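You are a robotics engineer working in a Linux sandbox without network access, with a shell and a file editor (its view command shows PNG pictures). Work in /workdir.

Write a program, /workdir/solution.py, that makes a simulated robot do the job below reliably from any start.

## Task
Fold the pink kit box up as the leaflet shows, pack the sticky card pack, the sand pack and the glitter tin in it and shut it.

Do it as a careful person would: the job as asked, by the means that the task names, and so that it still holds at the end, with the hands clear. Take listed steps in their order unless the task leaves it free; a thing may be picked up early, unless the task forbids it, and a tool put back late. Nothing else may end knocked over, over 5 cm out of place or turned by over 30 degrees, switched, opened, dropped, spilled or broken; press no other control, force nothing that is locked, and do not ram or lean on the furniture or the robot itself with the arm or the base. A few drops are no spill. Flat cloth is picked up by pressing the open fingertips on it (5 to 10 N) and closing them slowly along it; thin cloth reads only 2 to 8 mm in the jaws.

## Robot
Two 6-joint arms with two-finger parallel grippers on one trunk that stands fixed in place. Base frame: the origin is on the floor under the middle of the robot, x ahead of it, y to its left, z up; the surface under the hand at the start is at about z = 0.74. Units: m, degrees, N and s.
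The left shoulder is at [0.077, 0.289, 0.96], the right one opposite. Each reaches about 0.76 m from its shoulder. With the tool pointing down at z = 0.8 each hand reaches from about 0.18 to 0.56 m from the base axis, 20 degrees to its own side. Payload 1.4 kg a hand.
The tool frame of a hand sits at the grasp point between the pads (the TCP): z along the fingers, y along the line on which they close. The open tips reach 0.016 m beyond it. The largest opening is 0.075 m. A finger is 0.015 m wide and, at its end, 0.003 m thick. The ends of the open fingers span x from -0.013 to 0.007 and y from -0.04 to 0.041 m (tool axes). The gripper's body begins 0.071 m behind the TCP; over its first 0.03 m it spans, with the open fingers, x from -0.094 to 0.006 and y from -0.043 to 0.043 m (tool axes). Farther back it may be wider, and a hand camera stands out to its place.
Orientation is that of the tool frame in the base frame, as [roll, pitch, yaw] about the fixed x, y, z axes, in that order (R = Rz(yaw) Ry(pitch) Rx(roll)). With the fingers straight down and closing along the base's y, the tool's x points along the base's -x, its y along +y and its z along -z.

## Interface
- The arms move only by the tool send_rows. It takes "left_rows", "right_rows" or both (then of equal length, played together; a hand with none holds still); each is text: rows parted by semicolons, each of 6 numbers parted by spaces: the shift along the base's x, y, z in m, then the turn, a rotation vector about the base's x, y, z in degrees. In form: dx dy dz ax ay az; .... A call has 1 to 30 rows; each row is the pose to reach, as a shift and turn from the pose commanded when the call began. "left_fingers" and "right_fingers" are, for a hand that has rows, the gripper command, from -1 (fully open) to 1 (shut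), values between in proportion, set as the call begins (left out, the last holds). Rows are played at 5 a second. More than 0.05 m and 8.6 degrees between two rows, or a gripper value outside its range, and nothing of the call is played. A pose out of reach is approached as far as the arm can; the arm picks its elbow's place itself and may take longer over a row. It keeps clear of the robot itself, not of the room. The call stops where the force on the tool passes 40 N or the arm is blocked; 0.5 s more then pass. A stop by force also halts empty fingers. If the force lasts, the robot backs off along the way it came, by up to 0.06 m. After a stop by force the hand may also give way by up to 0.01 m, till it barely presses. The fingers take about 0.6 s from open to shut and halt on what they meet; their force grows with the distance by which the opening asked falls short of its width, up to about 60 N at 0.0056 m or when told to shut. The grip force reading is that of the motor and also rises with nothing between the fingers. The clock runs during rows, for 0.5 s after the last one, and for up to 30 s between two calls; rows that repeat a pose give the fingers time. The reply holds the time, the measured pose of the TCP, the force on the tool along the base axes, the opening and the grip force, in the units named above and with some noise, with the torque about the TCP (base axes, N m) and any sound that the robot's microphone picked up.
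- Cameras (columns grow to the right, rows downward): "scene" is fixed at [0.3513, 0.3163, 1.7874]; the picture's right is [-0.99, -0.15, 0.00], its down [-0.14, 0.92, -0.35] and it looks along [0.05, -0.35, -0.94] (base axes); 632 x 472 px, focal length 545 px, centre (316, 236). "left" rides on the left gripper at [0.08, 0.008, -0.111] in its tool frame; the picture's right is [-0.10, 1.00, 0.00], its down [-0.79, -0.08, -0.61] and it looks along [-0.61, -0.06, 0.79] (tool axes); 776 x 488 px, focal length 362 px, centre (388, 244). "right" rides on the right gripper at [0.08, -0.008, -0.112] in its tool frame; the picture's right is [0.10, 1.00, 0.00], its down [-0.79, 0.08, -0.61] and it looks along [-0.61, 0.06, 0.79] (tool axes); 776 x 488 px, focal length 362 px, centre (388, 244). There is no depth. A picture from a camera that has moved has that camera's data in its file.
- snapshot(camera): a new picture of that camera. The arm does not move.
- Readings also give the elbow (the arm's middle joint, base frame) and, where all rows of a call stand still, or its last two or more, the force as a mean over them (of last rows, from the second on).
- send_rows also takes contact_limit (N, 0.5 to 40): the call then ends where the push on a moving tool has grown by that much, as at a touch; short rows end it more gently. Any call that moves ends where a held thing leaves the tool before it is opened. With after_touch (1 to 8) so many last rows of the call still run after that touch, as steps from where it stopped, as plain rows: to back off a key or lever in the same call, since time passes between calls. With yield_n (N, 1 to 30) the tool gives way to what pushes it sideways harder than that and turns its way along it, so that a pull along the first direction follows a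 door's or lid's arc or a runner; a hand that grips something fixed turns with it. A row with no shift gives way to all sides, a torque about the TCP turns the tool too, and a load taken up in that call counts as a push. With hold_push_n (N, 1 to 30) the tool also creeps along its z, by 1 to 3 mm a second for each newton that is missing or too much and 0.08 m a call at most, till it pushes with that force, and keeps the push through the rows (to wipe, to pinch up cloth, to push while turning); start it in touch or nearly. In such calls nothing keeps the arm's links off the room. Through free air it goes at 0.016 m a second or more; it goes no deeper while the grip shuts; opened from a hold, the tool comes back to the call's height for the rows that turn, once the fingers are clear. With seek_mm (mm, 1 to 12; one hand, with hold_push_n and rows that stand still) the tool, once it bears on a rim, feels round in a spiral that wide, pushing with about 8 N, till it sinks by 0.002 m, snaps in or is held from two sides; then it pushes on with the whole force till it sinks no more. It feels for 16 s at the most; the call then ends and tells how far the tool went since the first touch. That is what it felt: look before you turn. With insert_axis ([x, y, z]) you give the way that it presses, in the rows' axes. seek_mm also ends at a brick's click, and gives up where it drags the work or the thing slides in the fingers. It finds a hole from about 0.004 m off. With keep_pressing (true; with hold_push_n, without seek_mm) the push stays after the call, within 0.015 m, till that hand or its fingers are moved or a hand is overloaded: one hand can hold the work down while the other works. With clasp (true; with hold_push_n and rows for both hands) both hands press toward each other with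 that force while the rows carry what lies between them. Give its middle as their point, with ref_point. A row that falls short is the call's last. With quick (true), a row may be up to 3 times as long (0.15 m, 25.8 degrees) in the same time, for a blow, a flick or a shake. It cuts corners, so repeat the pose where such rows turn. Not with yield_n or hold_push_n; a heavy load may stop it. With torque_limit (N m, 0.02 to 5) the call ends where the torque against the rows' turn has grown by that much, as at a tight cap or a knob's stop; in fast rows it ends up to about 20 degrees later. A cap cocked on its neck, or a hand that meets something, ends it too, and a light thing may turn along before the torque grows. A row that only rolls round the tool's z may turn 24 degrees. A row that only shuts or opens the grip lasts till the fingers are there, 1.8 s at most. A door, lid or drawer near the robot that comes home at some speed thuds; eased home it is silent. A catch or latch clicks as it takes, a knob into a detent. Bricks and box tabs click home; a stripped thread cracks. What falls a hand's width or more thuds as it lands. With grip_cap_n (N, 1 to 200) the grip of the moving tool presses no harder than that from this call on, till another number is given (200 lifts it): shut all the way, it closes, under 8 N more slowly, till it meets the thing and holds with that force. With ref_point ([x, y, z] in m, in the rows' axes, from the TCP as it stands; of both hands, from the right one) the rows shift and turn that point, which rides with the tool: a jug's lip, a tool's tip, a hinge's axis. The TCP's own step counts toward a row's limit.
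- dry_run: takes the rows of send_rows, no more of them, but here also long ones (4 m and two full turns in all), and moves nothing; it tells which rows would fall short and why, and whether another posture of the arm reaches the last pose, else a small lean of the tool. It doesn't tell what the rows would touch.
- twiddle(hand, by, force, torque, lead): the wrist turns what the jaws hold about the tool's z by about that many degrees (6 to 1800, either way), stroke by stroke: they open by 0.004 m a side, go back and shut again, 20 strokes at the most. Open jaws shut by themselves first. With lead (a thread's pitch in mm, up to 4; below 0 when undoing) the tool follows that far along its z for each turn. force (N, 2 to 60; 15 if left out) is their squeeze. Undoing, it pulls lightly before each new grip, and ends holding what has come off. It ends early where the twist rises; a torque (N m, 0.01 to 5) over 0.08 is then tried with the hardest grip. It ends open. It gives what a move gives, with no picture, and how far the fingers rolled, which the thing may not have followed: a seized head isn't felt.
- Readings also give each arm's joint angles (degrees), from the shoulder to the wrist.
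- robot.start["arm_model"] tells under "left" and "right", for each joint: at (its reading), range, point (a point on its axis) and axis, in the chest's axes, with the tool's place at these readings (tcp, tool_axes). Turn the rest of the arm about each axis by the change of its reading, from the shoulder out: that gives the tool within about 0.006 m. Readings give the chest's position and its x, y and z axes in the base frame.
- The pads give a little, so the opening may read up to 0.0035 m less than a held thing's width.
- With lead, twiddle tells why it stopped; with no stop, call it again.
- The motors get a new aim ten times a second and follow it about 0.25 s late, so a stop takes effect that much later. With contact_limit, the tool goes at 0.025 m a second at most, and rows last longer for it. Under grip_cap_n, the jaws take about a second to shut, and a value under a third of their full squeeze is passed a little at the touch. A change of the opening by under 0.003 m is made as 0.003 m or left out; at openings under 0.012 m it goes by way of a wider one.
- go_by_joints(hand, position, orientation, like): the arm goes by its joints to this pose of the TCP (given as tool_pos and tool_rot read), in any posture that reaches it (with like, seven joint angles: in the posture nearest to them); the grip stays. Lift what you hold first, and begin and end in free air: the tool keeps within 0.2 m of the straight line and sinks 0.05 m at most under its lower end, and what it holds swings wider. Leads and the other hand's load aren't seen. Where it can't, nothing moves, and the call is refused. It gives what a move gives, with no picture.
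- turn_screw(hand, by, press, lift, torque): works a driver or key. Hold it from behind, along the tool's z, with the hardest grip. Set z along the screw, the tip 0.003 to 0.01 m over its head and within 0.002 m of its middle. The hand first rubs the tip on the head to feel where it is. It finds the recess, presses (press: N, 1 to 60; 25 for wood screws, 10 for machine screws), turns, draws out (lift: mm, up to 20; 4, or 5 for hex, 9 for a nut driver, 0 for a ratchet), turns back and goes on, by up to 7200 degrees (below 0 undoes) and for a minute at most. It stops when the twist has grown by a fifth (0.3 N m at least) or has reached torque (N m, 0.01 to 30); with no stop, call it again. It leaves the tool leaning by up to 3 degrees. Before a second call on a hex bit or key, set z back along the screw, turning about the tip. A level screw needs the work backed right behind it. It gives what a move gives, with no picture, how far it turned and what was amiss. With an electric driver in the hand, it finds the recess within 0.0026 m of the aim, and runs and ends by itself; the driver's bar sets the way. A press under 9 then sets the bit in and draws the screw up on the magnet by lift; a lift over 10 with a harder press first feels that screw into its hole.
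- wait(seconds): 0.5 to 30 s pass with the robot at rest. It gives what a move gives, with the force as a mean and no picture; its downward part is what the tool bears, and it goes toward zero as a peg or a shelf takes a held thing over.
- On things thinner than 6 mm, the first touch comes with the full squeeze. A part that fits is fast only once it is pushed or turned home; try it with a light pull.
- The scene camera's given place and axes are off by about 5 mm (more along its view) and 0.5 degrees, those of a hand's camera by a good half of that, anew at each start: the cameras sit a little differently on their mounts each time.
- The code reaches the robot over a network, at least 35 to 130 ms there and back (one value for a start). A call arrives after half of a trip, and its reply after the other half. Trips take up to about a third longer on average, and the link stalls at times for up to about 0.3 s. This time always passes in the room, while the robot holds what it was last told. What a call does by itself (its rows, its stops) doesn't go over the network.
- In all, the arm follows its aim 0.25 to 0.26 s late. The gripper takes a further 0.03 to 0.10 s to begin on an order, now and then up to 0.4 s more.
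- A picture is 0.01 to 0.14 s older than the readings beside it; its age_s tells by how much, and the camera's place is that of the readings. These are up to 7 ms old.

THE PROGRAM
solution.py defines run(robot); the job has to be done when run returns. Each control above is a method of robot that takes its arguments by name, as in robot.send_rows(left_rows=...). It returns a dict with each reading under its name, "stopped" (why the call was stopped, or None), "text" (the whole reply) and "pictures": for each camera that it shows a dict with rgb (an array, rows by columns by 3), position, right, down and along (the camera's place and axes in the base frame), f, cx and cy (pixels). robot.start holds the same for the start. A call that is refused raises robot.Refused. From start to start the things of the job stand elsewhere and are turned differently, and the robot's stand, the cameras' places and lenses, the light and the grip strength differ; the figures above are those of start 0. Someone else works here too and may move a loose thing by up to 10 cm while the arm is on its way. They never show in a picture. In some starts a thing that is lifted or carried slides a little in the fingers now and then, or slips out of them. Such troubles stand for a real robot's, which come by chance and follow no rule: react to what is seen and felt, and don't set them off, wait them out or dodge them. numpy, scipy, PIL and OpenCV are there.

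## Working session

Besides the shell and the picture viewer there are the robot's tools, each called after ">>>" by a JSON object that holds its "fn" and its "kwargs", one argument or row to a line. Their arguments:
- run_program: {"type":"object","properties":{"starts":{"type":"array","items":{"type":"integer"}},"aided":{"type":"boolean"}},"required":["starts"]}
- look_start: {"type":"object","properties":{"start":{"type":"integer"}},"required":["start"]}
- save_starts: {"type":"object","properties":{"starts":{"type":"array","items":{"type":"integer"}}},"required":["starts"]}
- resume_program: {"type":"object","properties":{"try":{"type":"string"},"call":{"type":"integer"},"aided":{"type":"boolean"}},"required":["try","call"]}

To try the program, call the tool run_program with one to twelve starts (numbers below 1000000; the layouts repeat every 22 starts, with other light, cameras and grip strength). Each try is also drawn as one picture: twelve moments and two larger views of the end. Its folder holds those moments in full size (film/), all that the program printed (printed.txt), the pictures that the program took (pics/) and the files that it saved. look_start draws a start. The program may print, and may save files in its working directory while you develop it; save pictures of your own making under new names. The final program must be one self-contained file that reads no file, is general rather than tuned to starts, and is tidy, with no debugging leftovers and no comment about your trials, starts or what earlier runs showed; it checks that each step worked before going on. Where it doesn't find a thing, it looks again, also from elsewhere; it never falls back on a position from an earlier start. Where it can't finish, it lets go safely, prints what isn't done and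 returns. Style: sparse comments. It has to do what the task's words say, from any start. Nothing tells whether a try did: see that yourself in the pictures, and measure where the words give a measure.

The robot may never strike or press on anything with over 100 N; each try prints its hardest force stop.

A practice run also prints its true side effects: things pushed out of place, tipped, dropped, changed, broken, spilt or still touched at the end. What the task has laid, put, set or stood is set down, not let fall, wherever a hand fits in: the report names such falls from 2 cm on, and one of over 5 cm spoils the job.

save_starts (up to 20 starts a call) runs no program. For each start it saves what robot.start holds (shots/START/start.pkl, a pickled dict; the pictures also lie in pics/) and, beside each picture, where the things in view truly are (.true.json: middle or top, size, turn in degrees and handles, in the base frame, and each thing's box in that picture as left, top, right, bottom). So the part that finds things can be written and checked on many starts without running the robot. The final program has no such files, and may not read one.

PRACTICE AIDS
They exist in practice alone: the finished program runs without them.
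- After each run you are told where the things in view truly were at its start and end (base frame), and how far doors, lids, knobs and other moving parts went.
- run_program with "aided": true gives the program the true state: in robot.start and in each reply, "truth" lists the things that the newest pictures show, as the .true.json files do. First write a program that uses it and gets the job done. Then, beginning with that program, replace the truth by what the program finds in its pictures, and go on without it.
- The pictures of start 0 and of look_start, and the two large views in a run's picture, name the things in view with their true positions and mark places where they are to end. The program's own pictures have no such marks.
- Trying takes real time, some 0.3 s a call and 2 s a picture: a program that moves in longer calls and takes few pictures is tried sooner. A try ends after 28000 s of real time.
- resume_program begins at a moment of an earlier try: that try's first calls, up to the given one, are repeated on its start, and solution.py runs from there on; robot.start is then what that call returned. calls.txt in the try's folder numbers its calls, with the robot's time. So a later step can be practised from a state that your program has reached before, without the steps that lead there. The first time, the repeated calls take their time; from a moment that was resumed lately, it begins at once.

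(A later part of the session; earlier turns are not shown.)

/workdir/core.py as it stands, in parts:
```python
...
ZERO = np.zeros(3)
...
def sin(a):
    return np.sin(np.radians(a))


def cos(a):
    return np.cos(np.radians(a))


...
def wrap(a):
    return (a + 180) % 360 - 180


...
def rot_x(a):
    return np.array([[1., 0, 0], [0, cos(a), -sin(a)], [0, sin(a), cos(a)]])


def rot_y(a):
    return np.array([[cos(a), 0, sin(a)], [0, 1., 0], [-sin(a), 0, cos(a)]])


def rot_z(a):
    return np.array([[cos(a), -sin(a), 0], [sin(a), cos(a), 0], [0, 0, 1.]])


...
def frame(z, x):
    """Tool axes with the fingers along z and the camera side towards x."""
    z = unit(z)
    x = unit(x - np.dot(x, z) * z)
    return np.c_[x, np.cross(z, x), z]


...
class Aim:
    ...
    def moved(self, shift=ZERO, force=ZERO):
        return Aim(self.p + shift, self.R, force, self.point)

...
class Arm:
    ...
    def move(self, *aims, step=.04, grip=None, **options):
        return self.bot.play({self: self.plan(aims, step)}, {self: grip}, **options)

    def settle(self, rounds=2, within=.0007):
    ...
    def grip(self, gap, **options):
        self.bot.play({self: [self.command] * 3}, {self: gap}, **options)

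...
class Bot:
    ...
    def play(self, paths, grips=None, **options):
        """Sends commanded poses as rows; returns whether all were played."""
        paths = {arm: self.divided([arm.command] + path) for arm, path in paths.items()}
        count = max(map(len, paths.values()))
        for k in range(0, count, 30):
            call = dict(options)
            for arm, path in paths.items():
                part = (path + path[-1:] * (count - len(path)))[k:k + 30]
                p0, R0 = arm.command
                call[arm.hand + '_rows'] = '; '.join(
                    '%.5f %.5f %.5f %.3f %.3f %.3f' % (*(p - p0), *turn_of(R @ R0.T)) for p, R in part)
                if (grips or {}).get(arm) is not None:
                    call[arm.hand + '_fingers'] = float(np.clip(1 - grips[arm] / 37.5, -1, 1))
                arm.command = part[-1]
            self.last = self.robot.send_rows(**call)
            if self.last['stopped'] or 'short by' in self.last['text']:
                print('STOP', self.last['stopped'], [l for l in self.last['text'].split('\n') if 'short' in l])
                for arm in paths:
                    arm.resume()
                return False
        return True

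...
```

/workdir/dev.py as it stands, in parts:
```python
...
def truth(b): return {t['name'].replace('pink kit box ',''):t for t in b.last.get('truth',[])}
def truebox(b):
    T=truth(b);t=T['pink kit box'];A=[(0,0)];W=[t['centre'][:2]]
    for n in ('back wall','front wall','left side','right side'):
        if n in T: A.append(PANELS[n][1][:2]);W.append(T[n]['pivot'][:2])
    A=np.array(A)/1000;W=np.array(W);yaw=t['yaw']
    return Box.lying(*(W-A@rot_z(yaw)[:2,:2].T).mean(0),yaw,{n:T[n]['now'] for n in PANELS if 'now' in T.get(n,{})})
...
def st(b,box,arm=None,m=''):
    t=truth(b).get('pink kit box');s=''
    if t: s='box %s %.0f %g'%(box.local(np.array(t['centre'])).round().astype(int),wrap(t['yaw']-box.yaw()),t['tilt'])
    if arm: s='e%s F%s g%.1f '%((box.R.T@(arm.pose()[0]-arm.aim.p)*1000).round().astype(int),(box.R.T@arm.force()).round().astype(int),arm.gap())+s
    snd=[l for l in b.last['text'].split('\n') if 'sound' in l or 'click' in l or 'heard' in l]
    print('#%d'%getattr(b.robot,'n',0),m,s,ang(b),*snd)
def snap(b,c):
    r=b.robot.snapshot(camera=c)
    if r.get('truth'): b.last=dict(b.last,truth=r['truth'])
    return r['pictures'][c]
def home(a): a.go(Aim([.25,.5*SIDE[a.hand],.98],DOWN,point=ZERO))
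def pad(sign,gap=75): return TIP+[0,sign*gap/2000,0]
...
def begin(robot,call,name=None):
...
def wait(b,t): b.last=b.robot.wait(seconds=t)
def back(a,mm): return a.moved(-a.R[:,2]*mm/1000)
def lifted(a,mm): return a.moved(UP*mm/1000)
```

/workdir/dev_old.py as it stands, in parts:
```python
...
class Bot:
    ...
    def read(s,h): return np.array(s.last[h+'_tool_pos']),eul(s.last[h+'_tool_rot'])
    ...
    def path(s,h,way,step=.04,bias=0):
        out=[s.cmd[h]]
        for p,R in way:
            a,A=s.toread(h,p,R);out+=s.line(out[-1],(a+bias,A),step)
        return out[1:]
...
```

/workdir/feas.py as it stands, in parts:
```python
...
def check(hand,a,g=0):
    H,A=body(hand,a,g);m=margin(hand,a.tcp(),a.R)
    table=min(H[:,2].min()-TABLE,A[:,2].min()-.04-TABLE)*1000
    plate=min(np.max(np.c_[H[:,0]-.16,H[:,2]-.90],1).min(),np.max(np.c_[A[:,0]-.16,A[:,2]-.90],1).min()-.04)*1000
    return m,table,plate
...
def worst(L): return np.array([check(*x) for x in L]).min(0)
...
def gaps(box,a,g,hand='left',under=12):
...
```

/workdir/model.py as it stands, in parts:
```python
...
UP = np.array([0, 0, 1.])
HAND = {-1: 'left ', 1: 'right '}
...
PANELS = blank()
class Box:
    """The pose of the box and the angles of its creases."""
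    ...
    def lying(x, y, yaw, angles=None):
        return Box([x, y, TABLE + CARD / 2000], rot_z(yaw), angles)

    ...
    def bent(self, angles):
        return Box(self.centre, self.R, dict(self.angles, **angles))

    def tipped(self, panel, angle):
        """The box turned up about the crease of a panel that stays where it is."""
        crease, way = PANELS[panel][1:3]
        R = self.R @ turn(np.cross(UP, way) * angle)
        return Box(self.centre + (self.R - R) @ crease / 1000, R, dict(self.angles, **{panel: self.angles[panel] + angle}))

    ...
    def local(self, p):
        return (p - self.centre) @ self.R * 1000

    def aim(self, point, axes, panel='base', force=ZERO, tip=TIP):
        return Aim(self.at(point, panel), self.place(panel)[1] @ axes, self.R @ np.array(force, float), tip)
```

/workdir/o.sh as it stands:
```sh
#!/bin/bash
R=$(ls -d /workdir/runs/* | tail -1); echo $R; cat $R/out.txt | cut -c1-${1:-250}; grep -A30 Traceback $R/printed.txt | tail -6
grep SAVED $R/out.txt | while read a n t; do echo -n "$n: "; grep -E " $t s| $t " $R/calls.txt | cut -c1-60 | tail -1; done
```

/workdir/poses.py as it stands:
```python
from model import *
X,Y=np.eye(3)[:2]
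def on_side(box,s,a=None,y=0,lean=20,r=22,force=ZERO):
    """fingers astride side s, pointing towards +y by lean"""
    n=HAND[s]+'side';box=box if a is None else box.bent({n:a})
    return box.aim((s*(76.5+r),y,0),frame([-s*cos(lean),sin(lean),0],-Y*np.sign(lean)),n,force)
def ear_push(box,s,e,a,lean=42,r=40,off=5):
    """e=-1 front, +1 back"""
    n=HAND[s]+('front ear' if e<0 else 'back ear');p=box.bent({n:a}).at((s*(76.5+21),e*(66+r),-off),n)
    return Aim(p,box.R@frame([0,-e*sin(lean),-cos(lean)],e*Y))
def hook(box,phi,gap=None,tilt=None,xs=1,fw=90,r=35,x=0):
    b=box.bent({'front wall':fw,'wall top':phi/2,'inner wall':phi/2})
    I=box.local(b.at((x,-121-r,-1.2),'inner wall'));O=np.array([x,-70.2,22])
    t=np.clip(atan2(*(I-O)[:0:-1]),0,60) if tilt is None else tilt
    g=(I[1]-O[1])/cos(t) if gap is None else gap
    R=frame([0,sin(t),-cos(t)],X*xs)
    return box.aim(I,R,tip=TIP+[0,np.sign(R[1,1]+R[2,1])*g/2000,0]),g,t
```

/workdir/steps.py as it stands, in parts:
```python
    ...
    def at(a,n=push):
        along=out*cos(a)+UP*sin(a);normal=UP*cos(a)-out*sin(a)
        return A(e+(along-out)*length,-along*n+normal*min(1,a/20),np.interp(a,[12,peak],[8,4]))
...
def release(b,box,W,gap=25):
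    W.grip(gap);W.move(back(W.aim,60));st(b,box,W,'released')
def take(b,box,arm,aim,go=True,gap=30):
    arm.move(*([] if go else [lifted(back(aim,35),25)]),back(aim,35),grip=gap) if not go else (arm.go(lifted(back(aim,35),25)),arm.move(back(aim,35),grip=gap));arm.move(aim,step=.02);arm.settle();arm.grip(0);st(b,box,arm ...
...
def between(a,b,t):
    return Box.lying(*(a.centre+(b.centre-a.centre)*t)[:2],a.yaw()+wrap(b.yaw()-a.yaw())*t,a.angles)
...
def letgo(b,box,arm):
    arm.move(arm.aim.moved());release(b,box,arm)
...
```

>>> {"fn": "resume_program", "kwargs": {
  "try": "035_start1",
  "call": 147,
  "aided": true
}}

```text
start 1: the program ran to its end; ended at 251 s after 32 calls; force stops 0; side effects: kit box right side is still touched; picture: runs/040_start1/film.png
truly, at the start (base frame, m): pink kit box middle [0.416, -0.038, 0.741], turned -92.0 degrees; sticky card pack middle [0.37, -0.352, 0.748], turned 7.0 degrees; pink kit box inside top [0.417, -0.038, 0.743], turned -92.0 degrees; sand pack middle [0.609, 0.262, 0.749], turned 132.0 degrees; glitter tin middle [0.383, 0.231, 0.749], turned -76.0 degrees; pink kit box right front ear middle [0.319, -0.134, 0.741], turned to -0.0 degrees (shut 90.0, open 0.0); pink kit box right side middle [0.413, -0.137, 0.741], turned to -0.0 degrees (shut 90.0, open 0.0); pink kit box front wall middle [0.324, -0.035, 0.741], turned to -0.0 degrees (shut 90.0, open 0.0); pink kit box right back ear middle [0.504, -0.139, 0.741], turned to 0.0 degrees (shut 90.0, open 0.0); pink kit box wall top middle [0.298, -0.035, 0.741], turned to -0.0 degrees (shut 90.0, open 0.0); pink kit box left front ear middle [0.324, 0.064, 0.741], turned to -0.0 degrees (shut 90.0, open 0.0); pink kit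 box inner wall middle [0.273, -0.034, 0.741], turned to 0.0 degrees (shut 90.0, open 0.0); pink kit box left side middle [0.419, 0.061, 0.741], turned to -0.0 degrees (shut 90.0, open 0.0); pink kit box back wall middle [0.507, -0.04, 0.741], turned to -0.0 degrees (shut 90.0, open 0.0); pink kit box right lid wing middle [0.594, -0.132, 0.741], turned to 0.0 degrees (shut 90.0, open 0.0); pink kit box left back ear middle [0.51, 0.058, 0.741], turned to 0.0 degrees (shut 90.0, open 0.0)
truly, at the end (base frame, m): pink kit box middle [0.419, -0.013, 0.742], turned -178.0 degrees; sticky card pack middle [0.37, -0.352, 0.748], turned 7.0 degrees; pink kit box inside top [0.419, -0.015, 0.744], turned -178.0 degrees; sand pack middle [0.609, 0.262, 0.749], turned 132.0 degrees; glitter tin middle [0.383, 0.231, 0.749], turned -76.0 degrees; pink kit box right back ear middle [0.369, -0.078, 0.765], turned to 94.5 degrees (shut 90.0, open 0.0); pink kit box right side middle [0.342, -0.015, 0.764], turned to 88.5 degrees (shut 90.0, open 0.0); pink kit box wall top middle [0.417, 0.053, 0.788], turned to 80.4 degrees (shut 90.0, open 0.0); pink kit box inner wall middle [0.417, 0.049, 0.766], turned to 98.6 degrees (shut 90.0, open 0.0); pink kit box front wall middle [0.417, 0.056, 0.765], turned to 89.4 degrees (shut 90.0, open 0.0); pink kit box left front ear middle [0.466, 0.054, 0.766], turned to 89.6 degrees (shut 90.0, open 0.0); pink kit box right front ear middle [0.369, 0.051, 0.765], turned to 89.9 degrees (shut 90.0, open 0.0); pink kit box back wall middle [0.422, -0.105, 0.742], turned to 0.0 degrees (shut 90.0, open 0.0); pink kit box left side middle [0.496, -0.011, 0.766], turned to 88.7 degrees (shut 90.0, open 0.0); pink kit box left back ear middle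 [0.473, -0.076, 0.766], turned to 91.7 degrees (shut 90.0, open 0.0); pink kit box right lid wing middle [0.336, -0.197, 0.742], turned to 1.3 degrees (shut 90.0, open 0.0)
truly, parts that move: pink kit box right front ear turns from 90 (shut) to 0 (open) degrees: -0 at the start, -0 to 105.8 on the way, 89.9 at the end; pink kit box right side turns from 90 (shut) to 0 (open) degrees: -0 at the start, -0 to 89.2 on the way, 88.5 at the end; pink kit box front wall turns from 90 (shut) to 0 (open) degrees: -0 at the start, -0 to 91.2 on the way, 89.4 at the end; pink kit box right back ear turns from 90 (shut) to 0 (open) degrees: 0 at the start, 0 to 94.5 on the way, 94.5 at the end; pink kit box wall top turns from 90 (shut) to 0 (open) degrees: -0 at the start, -0 to 92.5 on the way, 80.4 at the end; pink kit box left front ear turns from 90 (shut) to 0 (open) degrees: -0 at the start, -0 to 99.4 on the way, 89.6 at the end; pink kit box inner wall turns from 90 (shut) to 0 (open) degrees: 0 at the start, 0 to 107.1 on the way, 98.6 at the end; pink kit box left side turns from 90 (shut) to 0 (open) degrees: -0 at the start, -0 to 89.5 on the way, 88.7 at the end
```

```bash
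cd /workdir && ./o.sh 200 | sed 's/lbe=[0-9]* //;s/rbe=[0-9]* //'
```

```text
/workdir/runs/040_start1
#159 165 e[1 2 3] F[ 0  1 -7] g16.3 box [0 1 1] 0 0 fw=90 iw=77 lfe=90 ls=89 rfe=91 rs=89 wt=85
#161 pinch 33.4 e[-1  1  3] F[ 0  0 -7] g8.7 box [0 1 0] 0 0 fw=90 iw=107 lfe=90 ls=88 rfe=90 rs=88 wt=73
#162 less 18.2 e[-1  0  3] F[ 0  0 -4] g9.0 box [0 1 0] 0 0 fw=90 iw=107 lfe=90 ls=88 rfe=90 rs=88 wt=73
#163 10 e[-1 -1  3] F[  1   1 -13] g9.0 box [0 1 0] 0 0 fw=90 iw=107 lfe=90 ls=88 rfe=90 rs=88 wt=73
#164 18 e[ 0 -1  3] F[  1   1 -22] g9.0 box [0 1 0] 0 0 fw=90 iw=107 lfe=90 ls=88 rfe=90 rs=88 wt=74
#165 24 e[ 1 -1  1] F[  0   0 -25] g9.2 box [0 1 0] 0 0 fw=90 iw=103 lfe=90 ls=89 rfe=90 rs=88 wt=77
#166 30 e[ 1 -1 -5] F[ -2   0 -15] g9.2 box [0 1 0] 0 0 fw=90 iw=100 lfe=90 ls=89 rfe=90 rs=88 wt=80
#168 opened e[-3 -2 -3] F[0 0 2] g30.1 box [0 0 1] 0 1 fw=90 iw=99 lfe=90 ls=89 rfe=90 rs=88 wt=80
#169 up e[-4 -2 -2] F[0 1 7] g30.1 box [0 0 1] 0 1 fw=90 iw=99 lfe=90 ls=89 rfe=90 rs=88 wt=80
#173 touch e[1 0 2] F[ 0  1 -3] g0.0 box [0 0 1] 0 1 fw=90 iw=99 lfe=90 ls=89 rfe=90 rs=88 wt=80
#174 5 e[1 0 0] F[-1  0  0] g0.0 box [0 0 0] 0 0 fw=90 iw=99 lfe=90 ls=89 rfe=90 rs=88 wt=80
#175 10 e[1 0 1] F[  0   0 -14] g0.0 box [0 0 0] 0 0 fw=90 iw=99 lfe=90 ls=89 rfe=90 rs=88 wt=80
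#176 15 e[2 0 0] F[ -1   0 -13] g0.0 box [0 0 0] 0 0 fw=90 iw=99 lfe=90 ls=89 rfe=90 rs=88 wt=80
#177 20 e[2 0 0] F[ -1   0 -20] g0.0 box [0 0 0] 0 0 fw=90 iw=99 lfe=90 ls=89 rfe=90 rs=88 wt=80
#178 25 e[ 3 -1  0] F[  0   0 -25] g0.0 box [0 0 0] 0 0 fw=90 iw=99 lfe=90 ls=89 rfe=90 rs=88 wt=80
#179 off e[-2  3 -2] F[ 0 -1  3] g0.0 box [0 0 1] 0 1 fw=89 iw=99 lfe=90 ls=89 rfe=90 rs=88 wt=80
```

```bash
cd /workdir && cat >> poses.py <<'E'
def on_panel(box,n,a=None,u=0,lean=20,r=22,force=ZERO,xs=None):
    """fingers astride panel n; lean>0 points along cross(UP,way); the camera is on the lower side unless xs=-1"""
    _,c,way,_=PANELS[n];t=np.cross(UP,way);box=box if a is None else box.bent({n:a})
    return box.aim(c+way*r+t*u,frame(-way*cos(lean)+t*sin(lean),-t*np.sign(lean)*(xs or 1)),n,force)
E
python3 - <<'E'
s=open('/workdir/core.py').read()
s=s.replace("""            self.last = self.robot.send_rows(**call)
""","""            self.last = self.robot.send_rows(**call)
            if 'heard' in self.last: print('HEARD', self.last['heard'])
""")
open('/workdir/core.py','w').write(s)
E
cat > tmp/f.py <<'E'
import sys;sys.path.insert(0,'/workdir')
from steps import *
from feas import *
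def wing(hand,box,sg):
    out=[]
    for s in(-1,1):
        n=HAND[s]+'lid wing';best=[]
        for lean in (10,20,28):
          for xs in (1,-1):
            A=[on_panel(box,n,a,u=s*12,lean=lean*s*sg,r=20,xs=xs) for a in (35,90,148)];A+=[back(A[0],35)]
            w=worst([(hand,a) for a in A]);best.append((min(w[0]*2,w[1]+15,w[2]),lean,xs,w))
        out.append(max(best,key=lambda v:v[0]))
    return out
for hand,yaws,sg in (('left',(-160,-145,-130),1),('right',(165,150,135,120),-1)):
  for yaw in yaws:
    res=[]
    for x in np.arange(.33,.52,.03):
      for y in np.arange(-.24,.15,.04):
        c=np.array([x,y])-rot_z(yaw)[:2,1]*.185;box=Box.lying(*c,yaw);C=box.at([(78,-70,0),(-78,-70,0),(60,278,0),(-60,278,0)])
        if C[:,0].min()<.22 or C[:,0].max()>.68: continue
        o=wing(hand,box,sg);res.append((min(o[0][0],o[1][0]),c,o))
    if res:
      r=max(res,key=lambda v:v[0]);print(hand,yaw,round(r[0]),r[1],[(v[1],v[2],v[3].round()) for v in r[2]])
E
python3 tmp/f.py
```

```text
left -160 -198 [ 0.33 -0.07] [(10, 1, array([-99.,  19.,  99.])), (28, -1, array([-57.,  -9., -70.]))]
left -145 -66 [0.34 0.15] [(28, -1, array([-33.,  -9.,  62.])), (20, 1, array([ 7., 17., 10.]))]
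left -130 -64 [0.37 0.24] [(28, -1, array([-32.,  -9.,  92.])), (28, 1, array([26., 14., 63.]))]
right 165 -81 [ 0.38 -0.02] [(28, -1, array([-23.,  -9., -28.])), (10, 1, array([  5.,  19., -81.]))]
right 150 -34 [0.51 0.08] [(28, -1, array([-17.,  -9.,  47.])), (10, 1, array([-12.,  19., -15.]))]
right 135 8 [0.55 0.09] [(28, 1, array([14., 14., 58.])), (10, 1, array([17., 19.,  8.]))]
right 120 29 [ 0.58 -0.07] [(28, 1, array([22., 14., 70.])), (10, 1, array([22., 19., 30.]))]
```

```bash
cd /workdir && cat >> steps.py <<'E'
def on_front(box,x=0,z=24,xs=1,force=ZERO,lean=0):
    return box.aim((x,-65.5,z),frame([-xs*sin(lean)*0+sin(lean),0,-cos(lean)],X*xs),force=force)
def prebend(b,box,W,a=28):
    P=lambda t,f=2:on_front(box.tipped('back wall',t),force=-UP*f)
    W.move(*[P(t) for t in np.linspace(0,a,6)]);wait(b,2);st(b,box,W,'tipped');W.move(*[P(t,0) for t in np.linspace(a,0,6)])
def carry(b,box,arm,goal,pose,lift=14):
    n=int(max(abs(wrap(goal.yaw()-box.yaw()))/6,np.linalg.norm(goal.centre-box.centre)/.02))+1
    arm.move(*[lifted(pose(between(box,goal,t)),lift) for t in np.linspace(0,1,n+1)]);arm.settle();arm.move(pose(goal));st(b,goal,arm,'carried');return goal
def flapfold(b,box,arm,n,peak,u,lean,r=20,a0=36,gap=34,xs=None):
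    flat=box.bent({'back wall':0,'lid':0});P=lambda a,bx=flat,**k:on_panel(bx,n,a,u,lean,r,xs=xs,**k)
    a=P(a0);p=box.at(box.bent({}).local(box.centre)+PANELS[n][1]+PANELS[n][2]*r+np.cross(UP,PANELS[n][2])*u,n)
    up=p[2]-flat.at(PANELS[n][1])[2];low=Aim(p-UP*.007,a.R,point=pad(np.sign(-a.R[2,1]),gap));low.p[2]=max(low.p[2],TABLE+.004)
    out=low.moved(box.R@PANELS[n][2]*.026)
    arm.go(lifted(out,60));arm.move(out,grip=gap);arm.settle();arm.move(low,step=.01);st(b,box,arm,'low %.0f'%(up*1000))
    arm.move(a.moved(UP*up*.5),grip=0,step=.005);arm.grip(0);st(b,box,arm,'grip')
    arm.move(*[P(t,force=-UP*3) for t in np.linspace(a0,peak,8)]);wait(b,3);st(b,box,arm,'peak')
    arm.move(*[P(t) for t in np.linspace(peak,.65*(peak-12),5)]);release(b,box,arm)
E
cat > solution.py <<'E'
import sys
sys.path.insert(0,'/workdir')
from steps import *
def run(robot):
    b,L,R=begin(robot,179);box=truebox(b)
    take(b,box,L,on_front(box),go=False);letgo(b,box,R);R.move(lifted(R.aim,40).moved(np.array([0,-.08,0])))
    prebend(b,box,L);release(b,box,L,30);home(L);snap(b,'scene');box=truebox(b)
    pose=lambda bx:on_side(bx,-1,89,y=30,lean=-30)
    take(b,box,R,pose(box),go=False);box=carry(b,box,R,Box.lying(.575,-.06,120,box.angles),pose);release(b,box,R);home(R);snap(b,'scene');box=truebox(b);print(box.centre,box.yaw())
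    flapfold(b,box,R,'left lid wing',135,-12,28);home(R);snap(b,'scene');box=truebox(b)
    flapfold(b,box,R,'right lid wing',135,12,-12);home(R);snap(b,'scene');box=truebox(b);st(b,box,R)
E
```

```text
(no output)
```

>>> {"fn": "resume_program", "kwargs": {
  "try": "040_start1",
  "call": 179,
  "aided": true
}}

```text
start 1: the program crashed; ended at 261 s after 9 calls; force stops 0; side effects: kit box front is still touched; kit box inner is still touched; picture: runs/041_start1/film.png
truly, at the start (base frame, m): pink kit box middle [0.416, -0.038, 0.741], turned -92.0 degrees; sticky card pack middle [0.37, -0.352, 0.748], turned 7.0 degrees; pink kit box inside top [0.417, -0.038, 0.743], turned -92.0 degrees; sand pack middle [0.609, 0.262, 0.749], turned 132.0 degrees; glitter tin middle [0.383, 0.231, 0.749], turned -76.0 degrees; pink kit box right front ear middle [0.319, -0.134, 0.741], turned to -0.0 degrees (shut 90.0, open 0.0); pink kit box right side middle [0.413, -0.137, 0.741], turned to -0.0 degrees (shut 90.0, open 0.0); pink kit box front wall middle [0.324, -0.035, 0.741], turned to -0.0 degrees (shut 90.0, open 0.0); pink kit box right back ear middle [0.504, -0.139, 0.741], turned to 0.0 degrees (shut 90.0, open 0.0); pink kit box wall top middle [0.298, -0.035, 0.741], turned to -0.0 degrees (shut 90.0, open 0.0); pink kit box left front ear middle [0.324, 0.064, 0.741], turned to -0.0 degrees (shut 90.0, open 0.0); pink kit box inner wall middle [0.273, -0.034, 0.741], turned to 0.0 degrees (shut 90.0, open 0.0); pink kit box left side middle [0.419, 0.061, 0.741], turned to -0.0 degrees (shut 90.0, open 0.0); pink kit box back wall middle [0.507, -0.04, 0.741], turned to -0.0 degrees (shut 90.0, open 0.0); pink kit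 box right lid wing middle [0.594, -0.132, 0.741], turned to 0.0 degrees (shut 90.0, open 0.0); pink kit box left back ear middle [0.51, 0.058, 0.741], turned to 0.0 degrees (shut 90.0, open 0.0)
truly, at the end (base frame, m): pink kit box middle [0.42, -0.012, 0.743], turned -178.0 degrees; sticky card pack middle [0.37, -0.352, 0.748], turned 7.0 degrees; pink kit box inside top [0.42, -0.014, 0.744], turned -178.0 degrees; sand pack middle [0.609, 0.262, 0.749], turned 132.0 degrees; glitter tin middle [0.383, 0.231, 0.749], turned -76.0 degrees; pink kit box wall top middle [0.417, 0.054, 0.788], turned to 80.2 degrees (shut 90.0, open 0.0); pink kit box inner wall middle [0.417, 0.051, 0.767], turned to 100.3 degrees (shut 90.0, open 0.0); pink kit box front wall middle [0.417, 0.057, 0.766], turned to 89.7 degrees (shut 90.0, open 0.0); pink kit box left front ear middle [0.466, 0.055, 0.767], turned to 89.6 degrees (shut 90.0, open 0.0); pink kit box right front ear middle [0.369, 0.052, 0.765], turned to 89.6 degrees (shut 90.0, open 0.0); pink kit box left side middle [0.496, -0.01, 0.766], turned to 88.7 degrees (shut 90.0, open 0.0); pink kit box right side middle [0.342, -0.014, 0.764], turned to 88.6 degrees (shut 90.0, open 0.0); pink kit box right lid wing middle [0.337, -0.196, 0.742], turned to 1.3 degrees (shut 90.0, open 0.0); pink kit box left back ear middle [0.473, -0.075, 0.766], turned to 91.6 degrees (shut 90.0, open 0.0); pink kit box right back ear middle [0.37, -0.077, 0.765], turned to 94.5 degrees (shut 90.0, open 0.0); pink kit box lid middle [0.425, -0.19, 0.742], turned to -0.0 degrees (shut 90.0, open 0.0)
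truly, parts that move: pink kit box right front ear turns from 90 (shut) to 0 (open) degrees: -0 at the start, -0 to 105.8 on the way, 89.6 at the end; pink kit box right side turns from 90 (shut) to 0 (open) degrees: -0 at the start, -0 to 89.2 on the way, 88.6 at the end; pink kit box front wall turns from 90 (shut) to 0 (open) degrees: -0 at the start, -0 to 91.2 on the way, 89.7 at the end; pink kit box right back ear turns from 90 (shut) to 0 (open) degrees: 0 at the start, 0 to 94.5 on the way, 94.5 at the end; pink kit box wall top turns from 90 (shut) to 0 (open) degrees: -0 at the start, -0 to 92.5 on the way, 80.2 at the end; pink kit box left front ear turns from 90 (shut) to 0 (open) degrees: -0 at the start, -0 to 99.4 on the way, 89.6 at the end; pink kit box inner wall turns from 90 (shut) to 0 (open) degrees: 0 at the start, 0 to 107.1 on the way, 100.3 at the end; pink kit box left side turns from 90 (shut) to 0 (open) degrees: -0 at the start, -0 to 89.5 on the way, 88.7 at the end
Traceback (most recent call last):
  File "solution.py", line 7, in run
    prebend(b,box,L);release(b,box,L,30);home(L);snap(b,'scene');box=truebox(b)
    ~~~~~~~^^^^^^^^^
  File "/workdir/steps.py", line 105, in prebend
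    W.move(*[P(t) for t in np.linspace(0,a,6)]);wait(b,2);st(b,box,W,'tipped');W.move(*[P(t,0) for t in np.linspace(a,0,6)])
    ~~~~~~^^^^^^^^^^^^^^^^^^^^^^^^^^^^^^^^^^^^^
  File "/workdir/core.py", line 235, in move
    return self.bot.play({self: self.plan(aims, step)}, {self: grip}, **options)
                                ~~~~~~~~~^^^^^^^^^^^^
  File "/workdir/core.py", line 228, in plan
    q = self.solve(self.aim)
  File "/workdir/core.py", line 214, in solve
    raise Failed('a pose is out of reach')
core.Failed: a pose is out of reach
```

```bash
cd /workdir && ./o.sh 200 | sed -E 's/[lr][fb]e=[0-9]* //g'
```

```text
/workdir/runs/041_start1
#184 taken e[-1 -1 -2] F[0 0 1] g8.5 box [0 0 2] 0 1 fw=90 iw=100 ls=89 rs=89 wt=80
#187 released e[-6 -1  1] F[ 2 -1  0] g25.1 box [-1 -1  2] 0 1 fw=90 iw=100 ls=89 rs=89 wt=80
                                ~~~~~~~~~^^^^^^^^^^^^
  File "/workdir/core.py", line 228, in plan
    q = self.solve(self.aim)
  File "/workdir/core.py", line 214, in solve
    raise Failed('a pose is out of reach')
core.Failed: a pose is out of reach
```

```bash
cd /workdir && cat >> steps.py <<'E'
def prebend(b,box,W,H,a=32,xs=-1,t=55):
    R=frame([0,-sin(t),-cos(t)],X*xs);held=W.aim.moved();up=np.sign(R[2,1])
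    P=lambda a,r=190,f=0:box.aim(box.local(box.bent({'back wall':a}).at((0,69+r,-1.2),'back wall')),R,force=f*np.array([0,-sin(a),cos(a)]),tip=TIP+[0,up*.003,0])
    S=lambda y,z:box.aim((0,y,z),R)
    H.go(S(305,70));W.move(lifted(held,35),step=.02);st(b,box,W,'lifted')
    H.move(S(300,8),grip=0);H.settle();H.move(S(255,8));st(b,box,H,'under')
    W.move(held,held.moved(force=-UP*6),step=.01)
    H.move(*[P(v,f=1.5) for v in np.linspace(8,a,4)],step=.02);wait(b,2);st(b,box,H,'bent')
    H.move(*[P(v) for v in np.linspace(a,6,4)],S(305,22),S(305,70));st(b,box,H,'off');W.move(held)
E
cat > solution.py <<'E'
import sys
sys.path.insert(0,'/workdir')
from steps import *
def run(robot):
    b,L,R=begin(robot,188);box=truebox(b)
    prebend(b,box,L,R);release(b,box,L,30);home(L);snap(b,'scene');box=truebox(b)
    pose=lambda bx:on_side(bx,-1,89,y=30,lean=-30)
    take(b,box,R,pose(box));box=carry(b,box,R,Box.lying(.575,-.06,120,box.angles),pose);release(b,box,R);home(R);snap(b,'scene');box=truebox(b);print(box.centre,box.yaw())
    flapfold(b,box,R,'left lid wing',135,-12,28);home(R);snap(b,'scene');box=truebox(b)
    flapfold(b,box,R,'right lid wing',135,12,-12);home(R);snap(b,'scene');box=truebox(b);st(b,box,R)
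E
cat > tmp/f.py <<'E'
import sys;sys.path.insert(0,'/workdir')
from steps import *
from feas import *
box=Box.lying(.42,-.012,-178)
for xs in (1,-1):
    R=frame([0,-sin(55),-cos(55)],X*xs);print(xs,[check('right',box.aim((0,y,z),R)) for y,z in((305,70),(300,8),(230,100))])
box=Box.lying(.575,-.06,120)
for n,u,l in(('left lid wing',-12,28),('right lid wing',12,-12)): print([np.round(check('right',on_panel(box,n,a,u,l,20))) for a in(36,90,135)],box.local(on_panel(box,n,36,u,l,20).p))
E
python3 tmp/f.py
```

```text
1 [(np.float64(5.636504804757777), np.float64(82.8380792214587), np.float64(134.79608025404553)), (np.float64(14.074055922928864), np.float64(20.83807922145875), np.float64(111.95943099684419)), (np.float64(19.058685148585994), np.float64(112.83807922145871), np.float64(154.39366586926968))]
-1 [(np.float64(-18.354920886031096), np.float64(82.8380792214587), np.float64(140.7093623626861)), (np.float64(-19.172225107266854), np.float64(20.83807922145875), np.float64(127.24080052532594)), (np.float64(-33.16169007702055), np.float64(112.83807922145871), np.float64(153.08795577705718))]
[array([ 30.,  21., 141.]), array([ 53.,  50., 129.]), array([44., 28., 79.])] [-88.38 190.    11.76]
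[array([34., 24., 43.]), array([62., 55., 91.]), array([ 42.,  32., 136.])] [ 88.38 190.    11.76]
```

```bash
cd /workdir && sed -i 's/def prebend(b,box,W,H,a=32,xs=-1,t=55):/def prebend(b,box,W,H,a=32,xs=1,t=55):/; s/    R=frame(\[0,-sin(t),-cos(t)\],X\*xs);held=W.aim.moved()/    R=rot_z(-15)@frame([0,-sin(t),-cos(t)],X*xs);held=W.aim.moved()/' steps.py && python3 -c "
from steps import *
from feas import *
box=Box.lying(.42,-.012,-178)
for k in(-15,15):print(check('right',box.aim((0,305,70),rot_z(k)@frame([0,-sin(55),-cos(55)],X))))"
```

```text
(np.float64(29.54597977118835), np.float64(82.8380792214587), np.float64(135.9407714771335))
(np.float64(-17.17412774066517), np.float64(82.8380792214587), np.float64(124.98010190133618))
```

>>> {"fn": "resume_program", "kwargs": {
  "try": "041_start1",
  "call": 188,
  "aided": true
}}

```text
start 1: the program ran to its end; ended at 344 s after 57 calls; force stops 0; side effects: none; picture: runs/042_start1/film.png
truly, at the start (base frame, m): pink kit box middle [0.416, -0.038, 0.741], turned -92.0 degrees; sticky card pack middle [0.37, -0.352, 0.748], turned 7.0 degrees; pink kit box inside top [0.417, -0.038, 0.743], turned -92.0 degrees; sand pack middle [0.609, 0.262, 0.749], turned 132.0 degrees; glitter tin middle [0.383, 0.231, 0.749], turned -76.0 degrees; pink kit box right front ear middle [0.319, -0.134, 0.741], turned to -0.0 degrees (shut 90.0, open 0.0); pink kit box right side middle [0.413, -0.137, 0.741], turned to -0.0 degrees (shut 90.0, open 0.0); pink kit box front wall middle [0.324, -0.035, 0.741], turned to -0.0 degrees (shut 90.0, open 0.0); pink kit box right back ear middle [0.504, -0.139, 0.741], turned to 0.0 degrees (shut 90.0, open 0.0); pink kit box wall top middle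 [0.298, -0.035, 0.741], turned to -0.0 degrees (shut 90.0, open 0.0); pink kit box left front ear middle [0.324, 0.064, 0.741], turned to -0.0 degrees (shut 90.0, open 0.0); pink kit box inner wall middle [0.273, -0.034, 0.741], turned to 0.0 degrees (shut 90.0, open 0.0); pink kit box left side middle [0.419, 0.061, 0.741], turned to -0.0 degrees (shut 90.0, open 0.0); pink kit box back wall middle [0.507, -0.04, 0.741], turned to -0.0 degrees (shut 90.0, open 0.0); pink kit box right lid wing middle [0.594, -0.132, 0.741], turned to 0.0 degrees (shut 90.0, open 0.0); pink kit box left back ear middle [0.51, 0.058, 0.741], turned to 0.0 degrees (shut 90.0, open 0.0)
truly, at the end (base frame, m): pink kit box middle [0.595, -0.069, 0.741], turned 120.0 degrees; sticky card pack middle [0.37, -0.352, 0.748], turned 7.0 degrees; pink kit box inside top [0.593, -0.07, 0.743], turned 120.0 degrees; sand pack middle [0.609, 0.262, 0.749], turned 132.0 degrees; glitter tin middle [0.383, 0.231, 0.749], turned -76.0 degrees; pink kit box lid flap middle [0.371, -0.201, 0.755], turned to 1.2 degrees (shut 90.0, open 0.0); pink kit box left lid wing middle [0.478, -0.225, 0.766], turned to 77.1 degrees (shut 90.0, open 0.0)
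truly, parts that move: pink kit box right front ear turns from 90 (shut) to 0 (open) degrees: -0 at the start, -0 to -0 on the way, -0 at the end; pink kit box right side turns from 90 (shut) to 0 (open) degrees: -0 at the start, -0 to 88.8 on the way, 88.8 at the end; pink kit box front wall turns from 90 (shut) to 0 (open) degrees: -0 at the start, -0 to 90.5 on the way, 89.5 at the end; pink kit box right back ear turns from 90 (shut) to 0 (open) degrees: 0 at the start, 0 to 94.5 on the way, 94.4 at the end; pink kit box wall top turns from 90 (shut) to 0 (open) degrees: -0 at the start, -0 to 80.4 on the way, 79.1 at the end; pink kit box left front ear turns from 90 (shut) to 0 (open) degrees: -0 at the start, -0 to 90 on the way, 89.6 at the end; pink kit box inner wall turns from 90 (shut) to 0 (open) degrees: 0 at the start, 0 to 100.5 on the way, 99.9 at the end; pink kit box left side turns from 90 (shut) to 0 (open) degrees: -0 at the start, -0 to 89.3 on the way, 89.3 at the end
```

```bash
cd /workdir && ./o.sh 200 | sed -E 's/[lr][fb]e=[0-9]* //g'
```

```text
/workdir/runs/042_start1
#190 lifted e[-2 -1 -2] F[0 0 1] g8.5 box [-1 -1 34] 0 1 fw=90 iw=100 ls=89 rs=89 wt=80
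#194 under e[1 0 0] F[0 1 0] g0.0 box [ 0 -2 35] 0 1 fw=90 iw=100 ls=89 rs=89 wt=80
#197 bent e[ 0 -2  1] F[1 2 3] g0.0 box [ 1 -3  1] 0 0 fw=90 iw=100 ls=89 l=14 lf=3 rs=89 wt=80
#198 off e[-2  1 -4] F[1 1 2] g0.0 box [ 1 -3  1] 0 0 bw=5 fw=90 iw=100 ls=89 rs=89 wt=80
#201 released e[-3  0 -2] F[0 0 8] g29.7 box [ 2 -3  0] 0 0 bw=5 fw=90 iw=100 ls=89 rs=89 wt=79
#209 taken e[ 0 -1  0] F[0 0 0] g2.1 box [-2  0  1] 0 0 bw=5 fw=90 iw=100 ls=89 rs=89 wt=79
#213 carried e[ 1  2 -1] F[-1  0  0] g2.1 box [-6  1  1] 0 1 bw=5 fw=90 iw=100 ls=89 rs=89 wt=79
#215 released e[-2 -4  0] F[0 2 1] g25.1 box [-7  0  0] 0 0 bw=4 fw=90 iw=100 ls=89 rs=89 wt=79
[ 0.6 -0.1  0.7] 119.99999999999999
#222 low 0 e[2 2 1] F[ 0 -1 -1] g34.0 box [ 2 -1  0] 0 0 bw=5 iw=100 ls=89 rs=89
#224 grip e[5 2 6] F[-1 -2 -3] g1.8 box [ 0 -4  3] -1 2 bw=4 iw=100 llw=34 ls=89 l=-3 rs=89
#226 peak e[ 1 -9  5] F[ 0  2 -5] g1.8 box [-10 -10   6] 0 4 bw=4 iw=100 llw=136 ls=89 rs=89
#229 released e[-2 -1  0] F[ 1 -1 -2] g24.6 box [-21 -10   0] -1 0 bw=5 llw=77 ls=89 rs=89 wt=79
#236 low 0 e[-1  4 -1] F[ 0 -1  1] g33.8 box [-4 -3  0] 1 0 bw=5 iw=100 llw=77 ls=89 rs=89 wt=79
#238 grip e[-2  0  4] F[-1  0 -3] g2.1 box [-5 -5  4] 2 3 bw=4 iw=100 llw=77 ls=89 rlw=34 rs=89 wt=79
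#240 peak e[1 2 4] F[ 2 -2 -7] g2.1 box [-4  0  4] -1 3 bw=4 iw=100 llw=77 ls=89 rlw=135 rs=89 wt=79
#243 released e[ 0 -5  1] F[0 1 1] g25.1 box [10 -3  0] 1 0 bw=4 iw=100 llw=77 ls=89 rlw=77 rs=89 wt=79
#245  e[-4  0 -2] F[1 1 5] g25.1 box [0 0 0] 0 0 llw=77
```

```bash
cd /workdir && cat > tmp/f.py <<'E'
import sys;sys.path.insert(0,'/workdir')
from steps import *
from feas import *
A={s+n:90 for s in HAND.values() for n in('side','back ear','front ear')};A.update({'front wall':90,'wall top':80,'inner wall':100,'left lid wing':77,'right lid wing':77,'lid flap':95,'back wall':88})
box=Box.lying(.42,-.02,180,A)
def rep(name,a,g):
    w=check('left',a,g)
    if w[0]<8 or w[1]<8: return
    own=gaps(box,a,g,under=4)
    for lid in range(20,90,5):
        G=gaps(box.bent({'lid':lid}),a,25,under=6)
        if any(k in G for k in('l','lf','llw','rlw')): break
    print(name,np.round(w),own,88+lid-5)
for s in(-1,1):
  for lean in (30,45):
    for xs in(1,-1):
      for y in(-45,-25):
        rep(('side',s,lean,xs,y),box.aim((s*76.5,y,26),frame([0,sin(lean),-cos(lean)],-Y*xs)),2)
      for x in(45,58):
        rep(('front',s,lean,xs,x),box.aim((s*x,-65.5,26),frame([-s*sin(lean),0,-cos(lean)],s*X*xs)),9)
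E
python3 tmp/f.py
```

```text
('side', -1, 30, 1, -45) [ 48.  56. 141.] {'wt': 1, 'iw': 0, 'ls': 0, 'lfe': 3} 103
('side', -1, 30, 1, -25) [ 46.  56. 141.] {'ls': 0} 103
('side', -1, 45, 1, -45) [ 47.  40. 141.] {'fw': 0, 'wt': 0, 'iw': 0, 'ls': 0, 'lfe': 0} 133
('side', -1, 45, 1, -25) [ 48.  40. 137.] {'ls': 0} 113
('side', 1, 30, 1, -45) [ 58.  56. 105.] {'wt': 1, 'iw': 0, 'rs': 0, 'rfe': 3} 103
('side', 1, 30, 1, -25) [ 61.  56. 103.] {'rs': 0} 103
('front', 1, 30, 1, 45) [59. 56. 55.] {'fw': 0, 'wt': 1, 'iw': 0, 'rfe': 3} 113
('front', 1, 30, 1, 58) [56. 56. 42.] {'fw': 0, 'wt': 1, 'iw': 0, 'rs': 1, 'rfe': 3} 113
('side', 1, 45, 1, -45) [48. 40. 92.] {'fw': 0, 'wt': 0, 'iw': 0, 'rs': 0, 'rfe': 0} 133
('side', 1, 45, 1, -25) [50. 40. 92.] {'rs': 0} 113
('front', 1, 45, 1, 45) [46. 40. 45.] {'fw': 0, 'wt': 1, 'iw': 0, 'rs': 3, 'rfe': 3} 113
('front', 1, 45, 1, 58) [44. 40. 32.] {'fw': 0, 'wt': 1, 'iw': 0, 'rs': 0, 'rfe': 3} 118
```

```bash
cd /workdir && cat >> steps.py <<'E'
import feas
def pack(b,box,arm,name,width,slot,cam):
    t=truth(b)[name];p=np.array([*t['centre'][:2],TABLE+.004]);best=[]
    for yaw in (np.arange(0,360,15) if 'tin' in name else t['yaw']+np.array([0,180])):
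        for lx in (0,10,20):
          for ly in (0,8):
            for sx in(1,-1):
              for sy in (1,-1):
                R=rot_z(yaw)@rot_y(sx*lx)@rot_x(sy*ly)@frame(-UP,X);a=Aim(p+UP*width*sin(ly)/2000,R)
                best.append((min(feas.worst([(arm.hand,a),(arm.hand,lifted(a,60))])[0],20)-lx*.3-ly*.6,sx*lx,a))
    _,lx,a=max(best,key=lambda v:v[0]);print(name,_,lx)
    arm.go(lifted(a,60));arm.move(lifted(a,25),grip=width+16);arm.settle();arm.move(a,step=.012);arm.grip(0,grip_cap_n=12);arm.grip(0);arm.move(lifted(a,60));st(b,box,arm,'picked')
    g=box.aim((*slot,5.2),rot_z(cam)@rot_y(lx)@frame(-UP,X));arm.go(lifted(g,80));arm.move(lifted(g,48));arm.settle();arm.move(lifted(g,8),step=.02);arm.settle();arm.move(lifted(g,-1),step=.004)
    arm.grip(width+6,grip_cap_n=200);arm.move(lifted(g,80));print(box.local(np.array(truth(b)[name]['centre'])),truth(b)[name]['yaw']-box.yaw());home(arm)
E
cat > solution.py <<'E'
import sys
sys.path.insert(0,'/workdir')
from steps import *
def run(robot):
    b,L,R=begin(robot,244);snap(b,'scene');box=Box.lying(.595,-.069,120,{'back wall':5})
    pose=lambda bx:on_side(bx,-1,89,y=45,lean=-30)
    take(b,box,R,pose(box));box=carry(b,box,R,Box.lying(.42,.0,180,box.angles),pose);release(b,box,R);box=truebox(b);home(R);print(box.centre*1000,box.yaw())
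    flapfold(b,box,R,'lid flap',150,0,-15);home(R);snap(b,'scene');box=truebox(b);print(box.centre*1000,box.yaw())
    pack(b,box,L,'sand pack',40,(-39,6),90);snap(b,'scene');box=truebox(b)
    pack(b,box,R,'sticky card pack',52,(26,-17),180);snap(b,'scene');box=truebox(b)
    pack(b,box,L,'glitter tin',37,(26,36),90);wait(b,.5);snap(b,'scene')
E
python3 -c "
from steps import *
from feas import *
box=Box.lying(.42,0,180)
for l in(-15,15):print([np.round(check('right',on_panel(box,'lid flap',a,0,l,20))) for a in(36,90,150)])
print(check('right',on_side(Box.lying(.595,-.069,120),-1,89,y=45,lean=-30)))"
```

```text
[array([-22.,  24., 127.]), array([-53.,  55., 153.]), array([-11.,  14.,  92.])]
[array([ 33.,  24., 120.]), array([ 60.,  55., 120.]), array([ 23.,  14., 107.])]
(np.float64(51.55067357755473), np.float64(51.42725780209756), np.float64(151.29975143140288))
```

```bash
cd /workdir && sed -i "s/'lid flap',150,0,-15/'lid flap',150,0,15/" solution.py
```

```text
(no output)
```

>>> {"fn": "resume_program", "kwargs": {
  "try": "042_start1",
  "call": 244,
  "aided": true
}}

```text
start 1: the program crashed; ended at 369 s after 19 calls; force stops 1, the hardest at 55 N; side effects: kit box flap is still touched; picture: runs/043_start1/film.png
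truly, at the start (base frame, m): pink kit box middle [0.416, -0.038, 0.741], turned -92.0 degrees; sticky card pack middle [0.37, -0.352, 0.748], turned 7.0 degrees; pink kit box inside top [0.417, -0.038, 0.743], turned -92.0 degrees; sand pack middle [0.609, 0.262, 0.749], turned 132.0 degrees; glitter tin middle [0.383, 0.231, 0.749], turned -76.0 degrees; pink kit box right front ear middle [0.319, -0.134, 0.741], turned to -0.0 degrees (shut 90.0, open 0.0); pink kit box right side middle [0.413, -0.137, 0.741], turned to -0.0 degrees (shut 90.0, open 0.0); pink kit box front wall middle [0.324, -0.035, 0.741], turned to -0.0 degrees (shut 90.0, open 0.0); pink kit box right back ear middle [0.504, -0.139, 0.741], turned to 0.0 degrees (shut 90.0, open 0.0); pink kit box wall top middle [0.298, -0.035, 0.741], turned to -0.0 degrees (shut 90.0, open 0.0); pink kit box left front ear middle [0.324, 0.064, 0.741], turned to -0.0 degrees (shut 90.0, open 0.0); pink kit box inner wall middle [0.273, -0.034, 0.741], turned to 0.0 degrees (shut 90.0, open 0.0); pink kit box left side middle [0.419, 0.061, 0.741], turned to -0.0 degrees (shut 90.0, open 0.0); pink kit box back wall middle [0.507, -0.04, 0.741], turned to -0.0 degrees (shut 90.0, open 0.0); pink kit box right lid wing middle [0.594, -0.132, 0.741], turned to 0.0 degrees (shut 90.0, open 0.0); pink kit box left back ear middle [0.51, 0.058, 0.741], turned to 0.0 degrees (shut 90.0, open 0.0)
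truly, at the end (base frame, m): pink kit box middle [0.633, -0.045, 0.743], turned 129.0 degrees; sticky card pack middle [0.37, -0.352, 0.748], turned 7.0 degrees; pink kit box inside top [0.631, -0.047, 0.745], turned 129.0 degrees; sand pack middle [0.609, 0.262, 0.749], turned 132.0 degrees; glitter tin middle [0.383, 0.231, 0.749], turned -76.0 degrees; pink kit box lid flap middle [0.435, -0.208, 0.766], turned to 29.8 degrees (shut 90.0, open 0.0); pink kit box lid middle [0.495, -0.159, 0.75], turned to 2.1 degrees (shut 90.0, open 0.0); pink kit box left lid wing middle [0.542, -0.218, 0.766], turned to 77.1 degrees (shut 90.0, open 0.0); pink kit box right lid wing middle [0.446, -0.101, 0.766], turned to 76.9 degrees (shut 90.0, open 0.0); pink kit box back wall middle [0.562, -0.104, 0.743], turned to 4.4 degrees (shut 90.0, open 0.0); pink kit box left back ear middle [0.614, -0.126, 0.764], turned to 91.6 degrees (shut 90.0, open 0.0); pink kit box right back ear middle [0.55, -0.046, 0.765], turned to 94.2 degrees (shut 90.0, open 0.0); pink kit box left side middle [0.681, -0.105, 0.766], turned to 90.4 degrees (shut 90.0, open 0.0); pink kit box right side middle [0.583, 0.014, 0.766], turned to 88.8 degrees (shut 90.0, open 0.0); pink kit box inner wall middle [0.68, -0.006, 0.769], turned to 99.9 degrees (shut 90.0, open 0.0); pink kit box wall top middle [0.683, -0.004, 0.79], turned to 79.1 degrees (shut 90.0, open 0.0)
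truly, parts that move: pink kit box right front ear turns from 90 (shut) to 0 (open) degrees: -0 at the start, -0 to 90 on the way, 89.6 at the end; pink kit box right side turns from 90 (shut) to 0 (open) degrees: -0 at the start, -0 to 88.8 on the way, 88.8 at the end; pink kit box front wall turns from 90 (shut) to 0 (open) degrees: -0 at the start, -0 to 90.5 on the way, 89.5 at the end; pink kit box right back ear turns from 90 (shut) to 0 (open) degrees: 0 at the start, 0 to 94.5 on the way, 94.2 at the end; pink kit box wall top turns from 90 (shut) to 0 (open) degrees: -0 at the start, -0 to 80.2 on the way, 79.1 at the end; pink kit box left front ear turns from 90 (shut) to 0 (open) degrees: -0 at the start, -0 to 90 on the way, 89.6 at the end; pink kit box inner wall turns from 90 (shut) to 0 (open) degrees: 0 at the start, 0 to 100.5 on the way, 99.9 at the end; pink kit box left side turns from 90 (shut) to 0 (open) degrees: -0 at the start, -0 to 91.7 on the way, 90.4 at the end
Traceback (most recent call last):
  File "solution.py", line 8, in run
    flapfold(b,box,R,'lid flap',150,0,15);home(R);snap(b,'scene');box=truebox(b);print(box.centre*1000,box.yaw())
    ~~~~~~~~^^^^^^^^^^^^^^^^^^^^^^^^^^^^^
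  File "/workdir/steps.py", line 116, in flapfold
    arm.move(*[P(t,force=-UP*3) for t in np.linspace(a0,peak,8)]);wait(b,3);st(b,box,arm,'peak')
    ~~~~~~~~^^^^^^^^^^^^^^^^^^^^^^^^^^^^^^^^^^^^^^^^^^^^^^^^^^^^^
  File "/workdir/core.py", line 235, in move
    return self.bot.play({self: self.plan(aims, step)}, {self: grip}, **options)
                                ~~~~~~~~~^^^^^^^^^^^^
  File "/workdir/core.py", line 228, in plan
    q = self.solve(self.aim)
  File "/workdir/core.py", line 214, in solve
    raise Failed('a pose is out of reach')
core.Failed: a pose is out of reach
```

```bash
cd /workdir && ./o.sh 200 | sed -E 's/([lr][fb]e|fw|iw|wt|ls|rs)=[0-9]* ?//g'
```

```text
/workdir/runs/043_start1
#251 taken e[-3  5 -6] F[1 3 7] g0.0 box [ -1 -25   0] 9 0 bw=4 llw=77 rlw=77 
#255 carried e[3 1 0] F[0 0 1] g0.0 box [-197   57    0] -51 0 bw=4 llw=77 rlw=77 
#257 released e[-2  0  0] F[1 0 1] g25.1 box [-197   57    0] -51 0 bw=4 llw=77 rlw=77 
[616.91 -56.64 741.2 ] 129.0
STOP stopped in row 2 (right hand): the force on the tool passed its limit at 55 N (the readings are from after the stop); the commanded pose is now the measured one []
#261 low 11 e[-12 -32  -4] F[12 92 74] g34.0 box [  0 -20   0] 1 0 bw=5 llw=77 rlw=77 
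#263 grip e[-16 -35  -1] F[13 98 66] g2.1 box [ -1 -20   2] 0 1 bw=4 llw=77 l=2 lf=30 rlw=77 
                                ~~~~~~~~~^^^^^^^^^^^^
  File "/workdir/core.py", line 228, in plan
    q = self.solve(self.aim)
  File "/workdir/core.py", line 214, in solve
    raise Failed('a pose is out of reach')
core.Failed: a pose is out of reach
```

```bash
cd /workdir && sed -i "s/on_side(bx,-1,89,y=45,lean=-30)/on_side(bx,-1,89,y=28,lean=-30)/" solution.py
```

```text
(no output)
```

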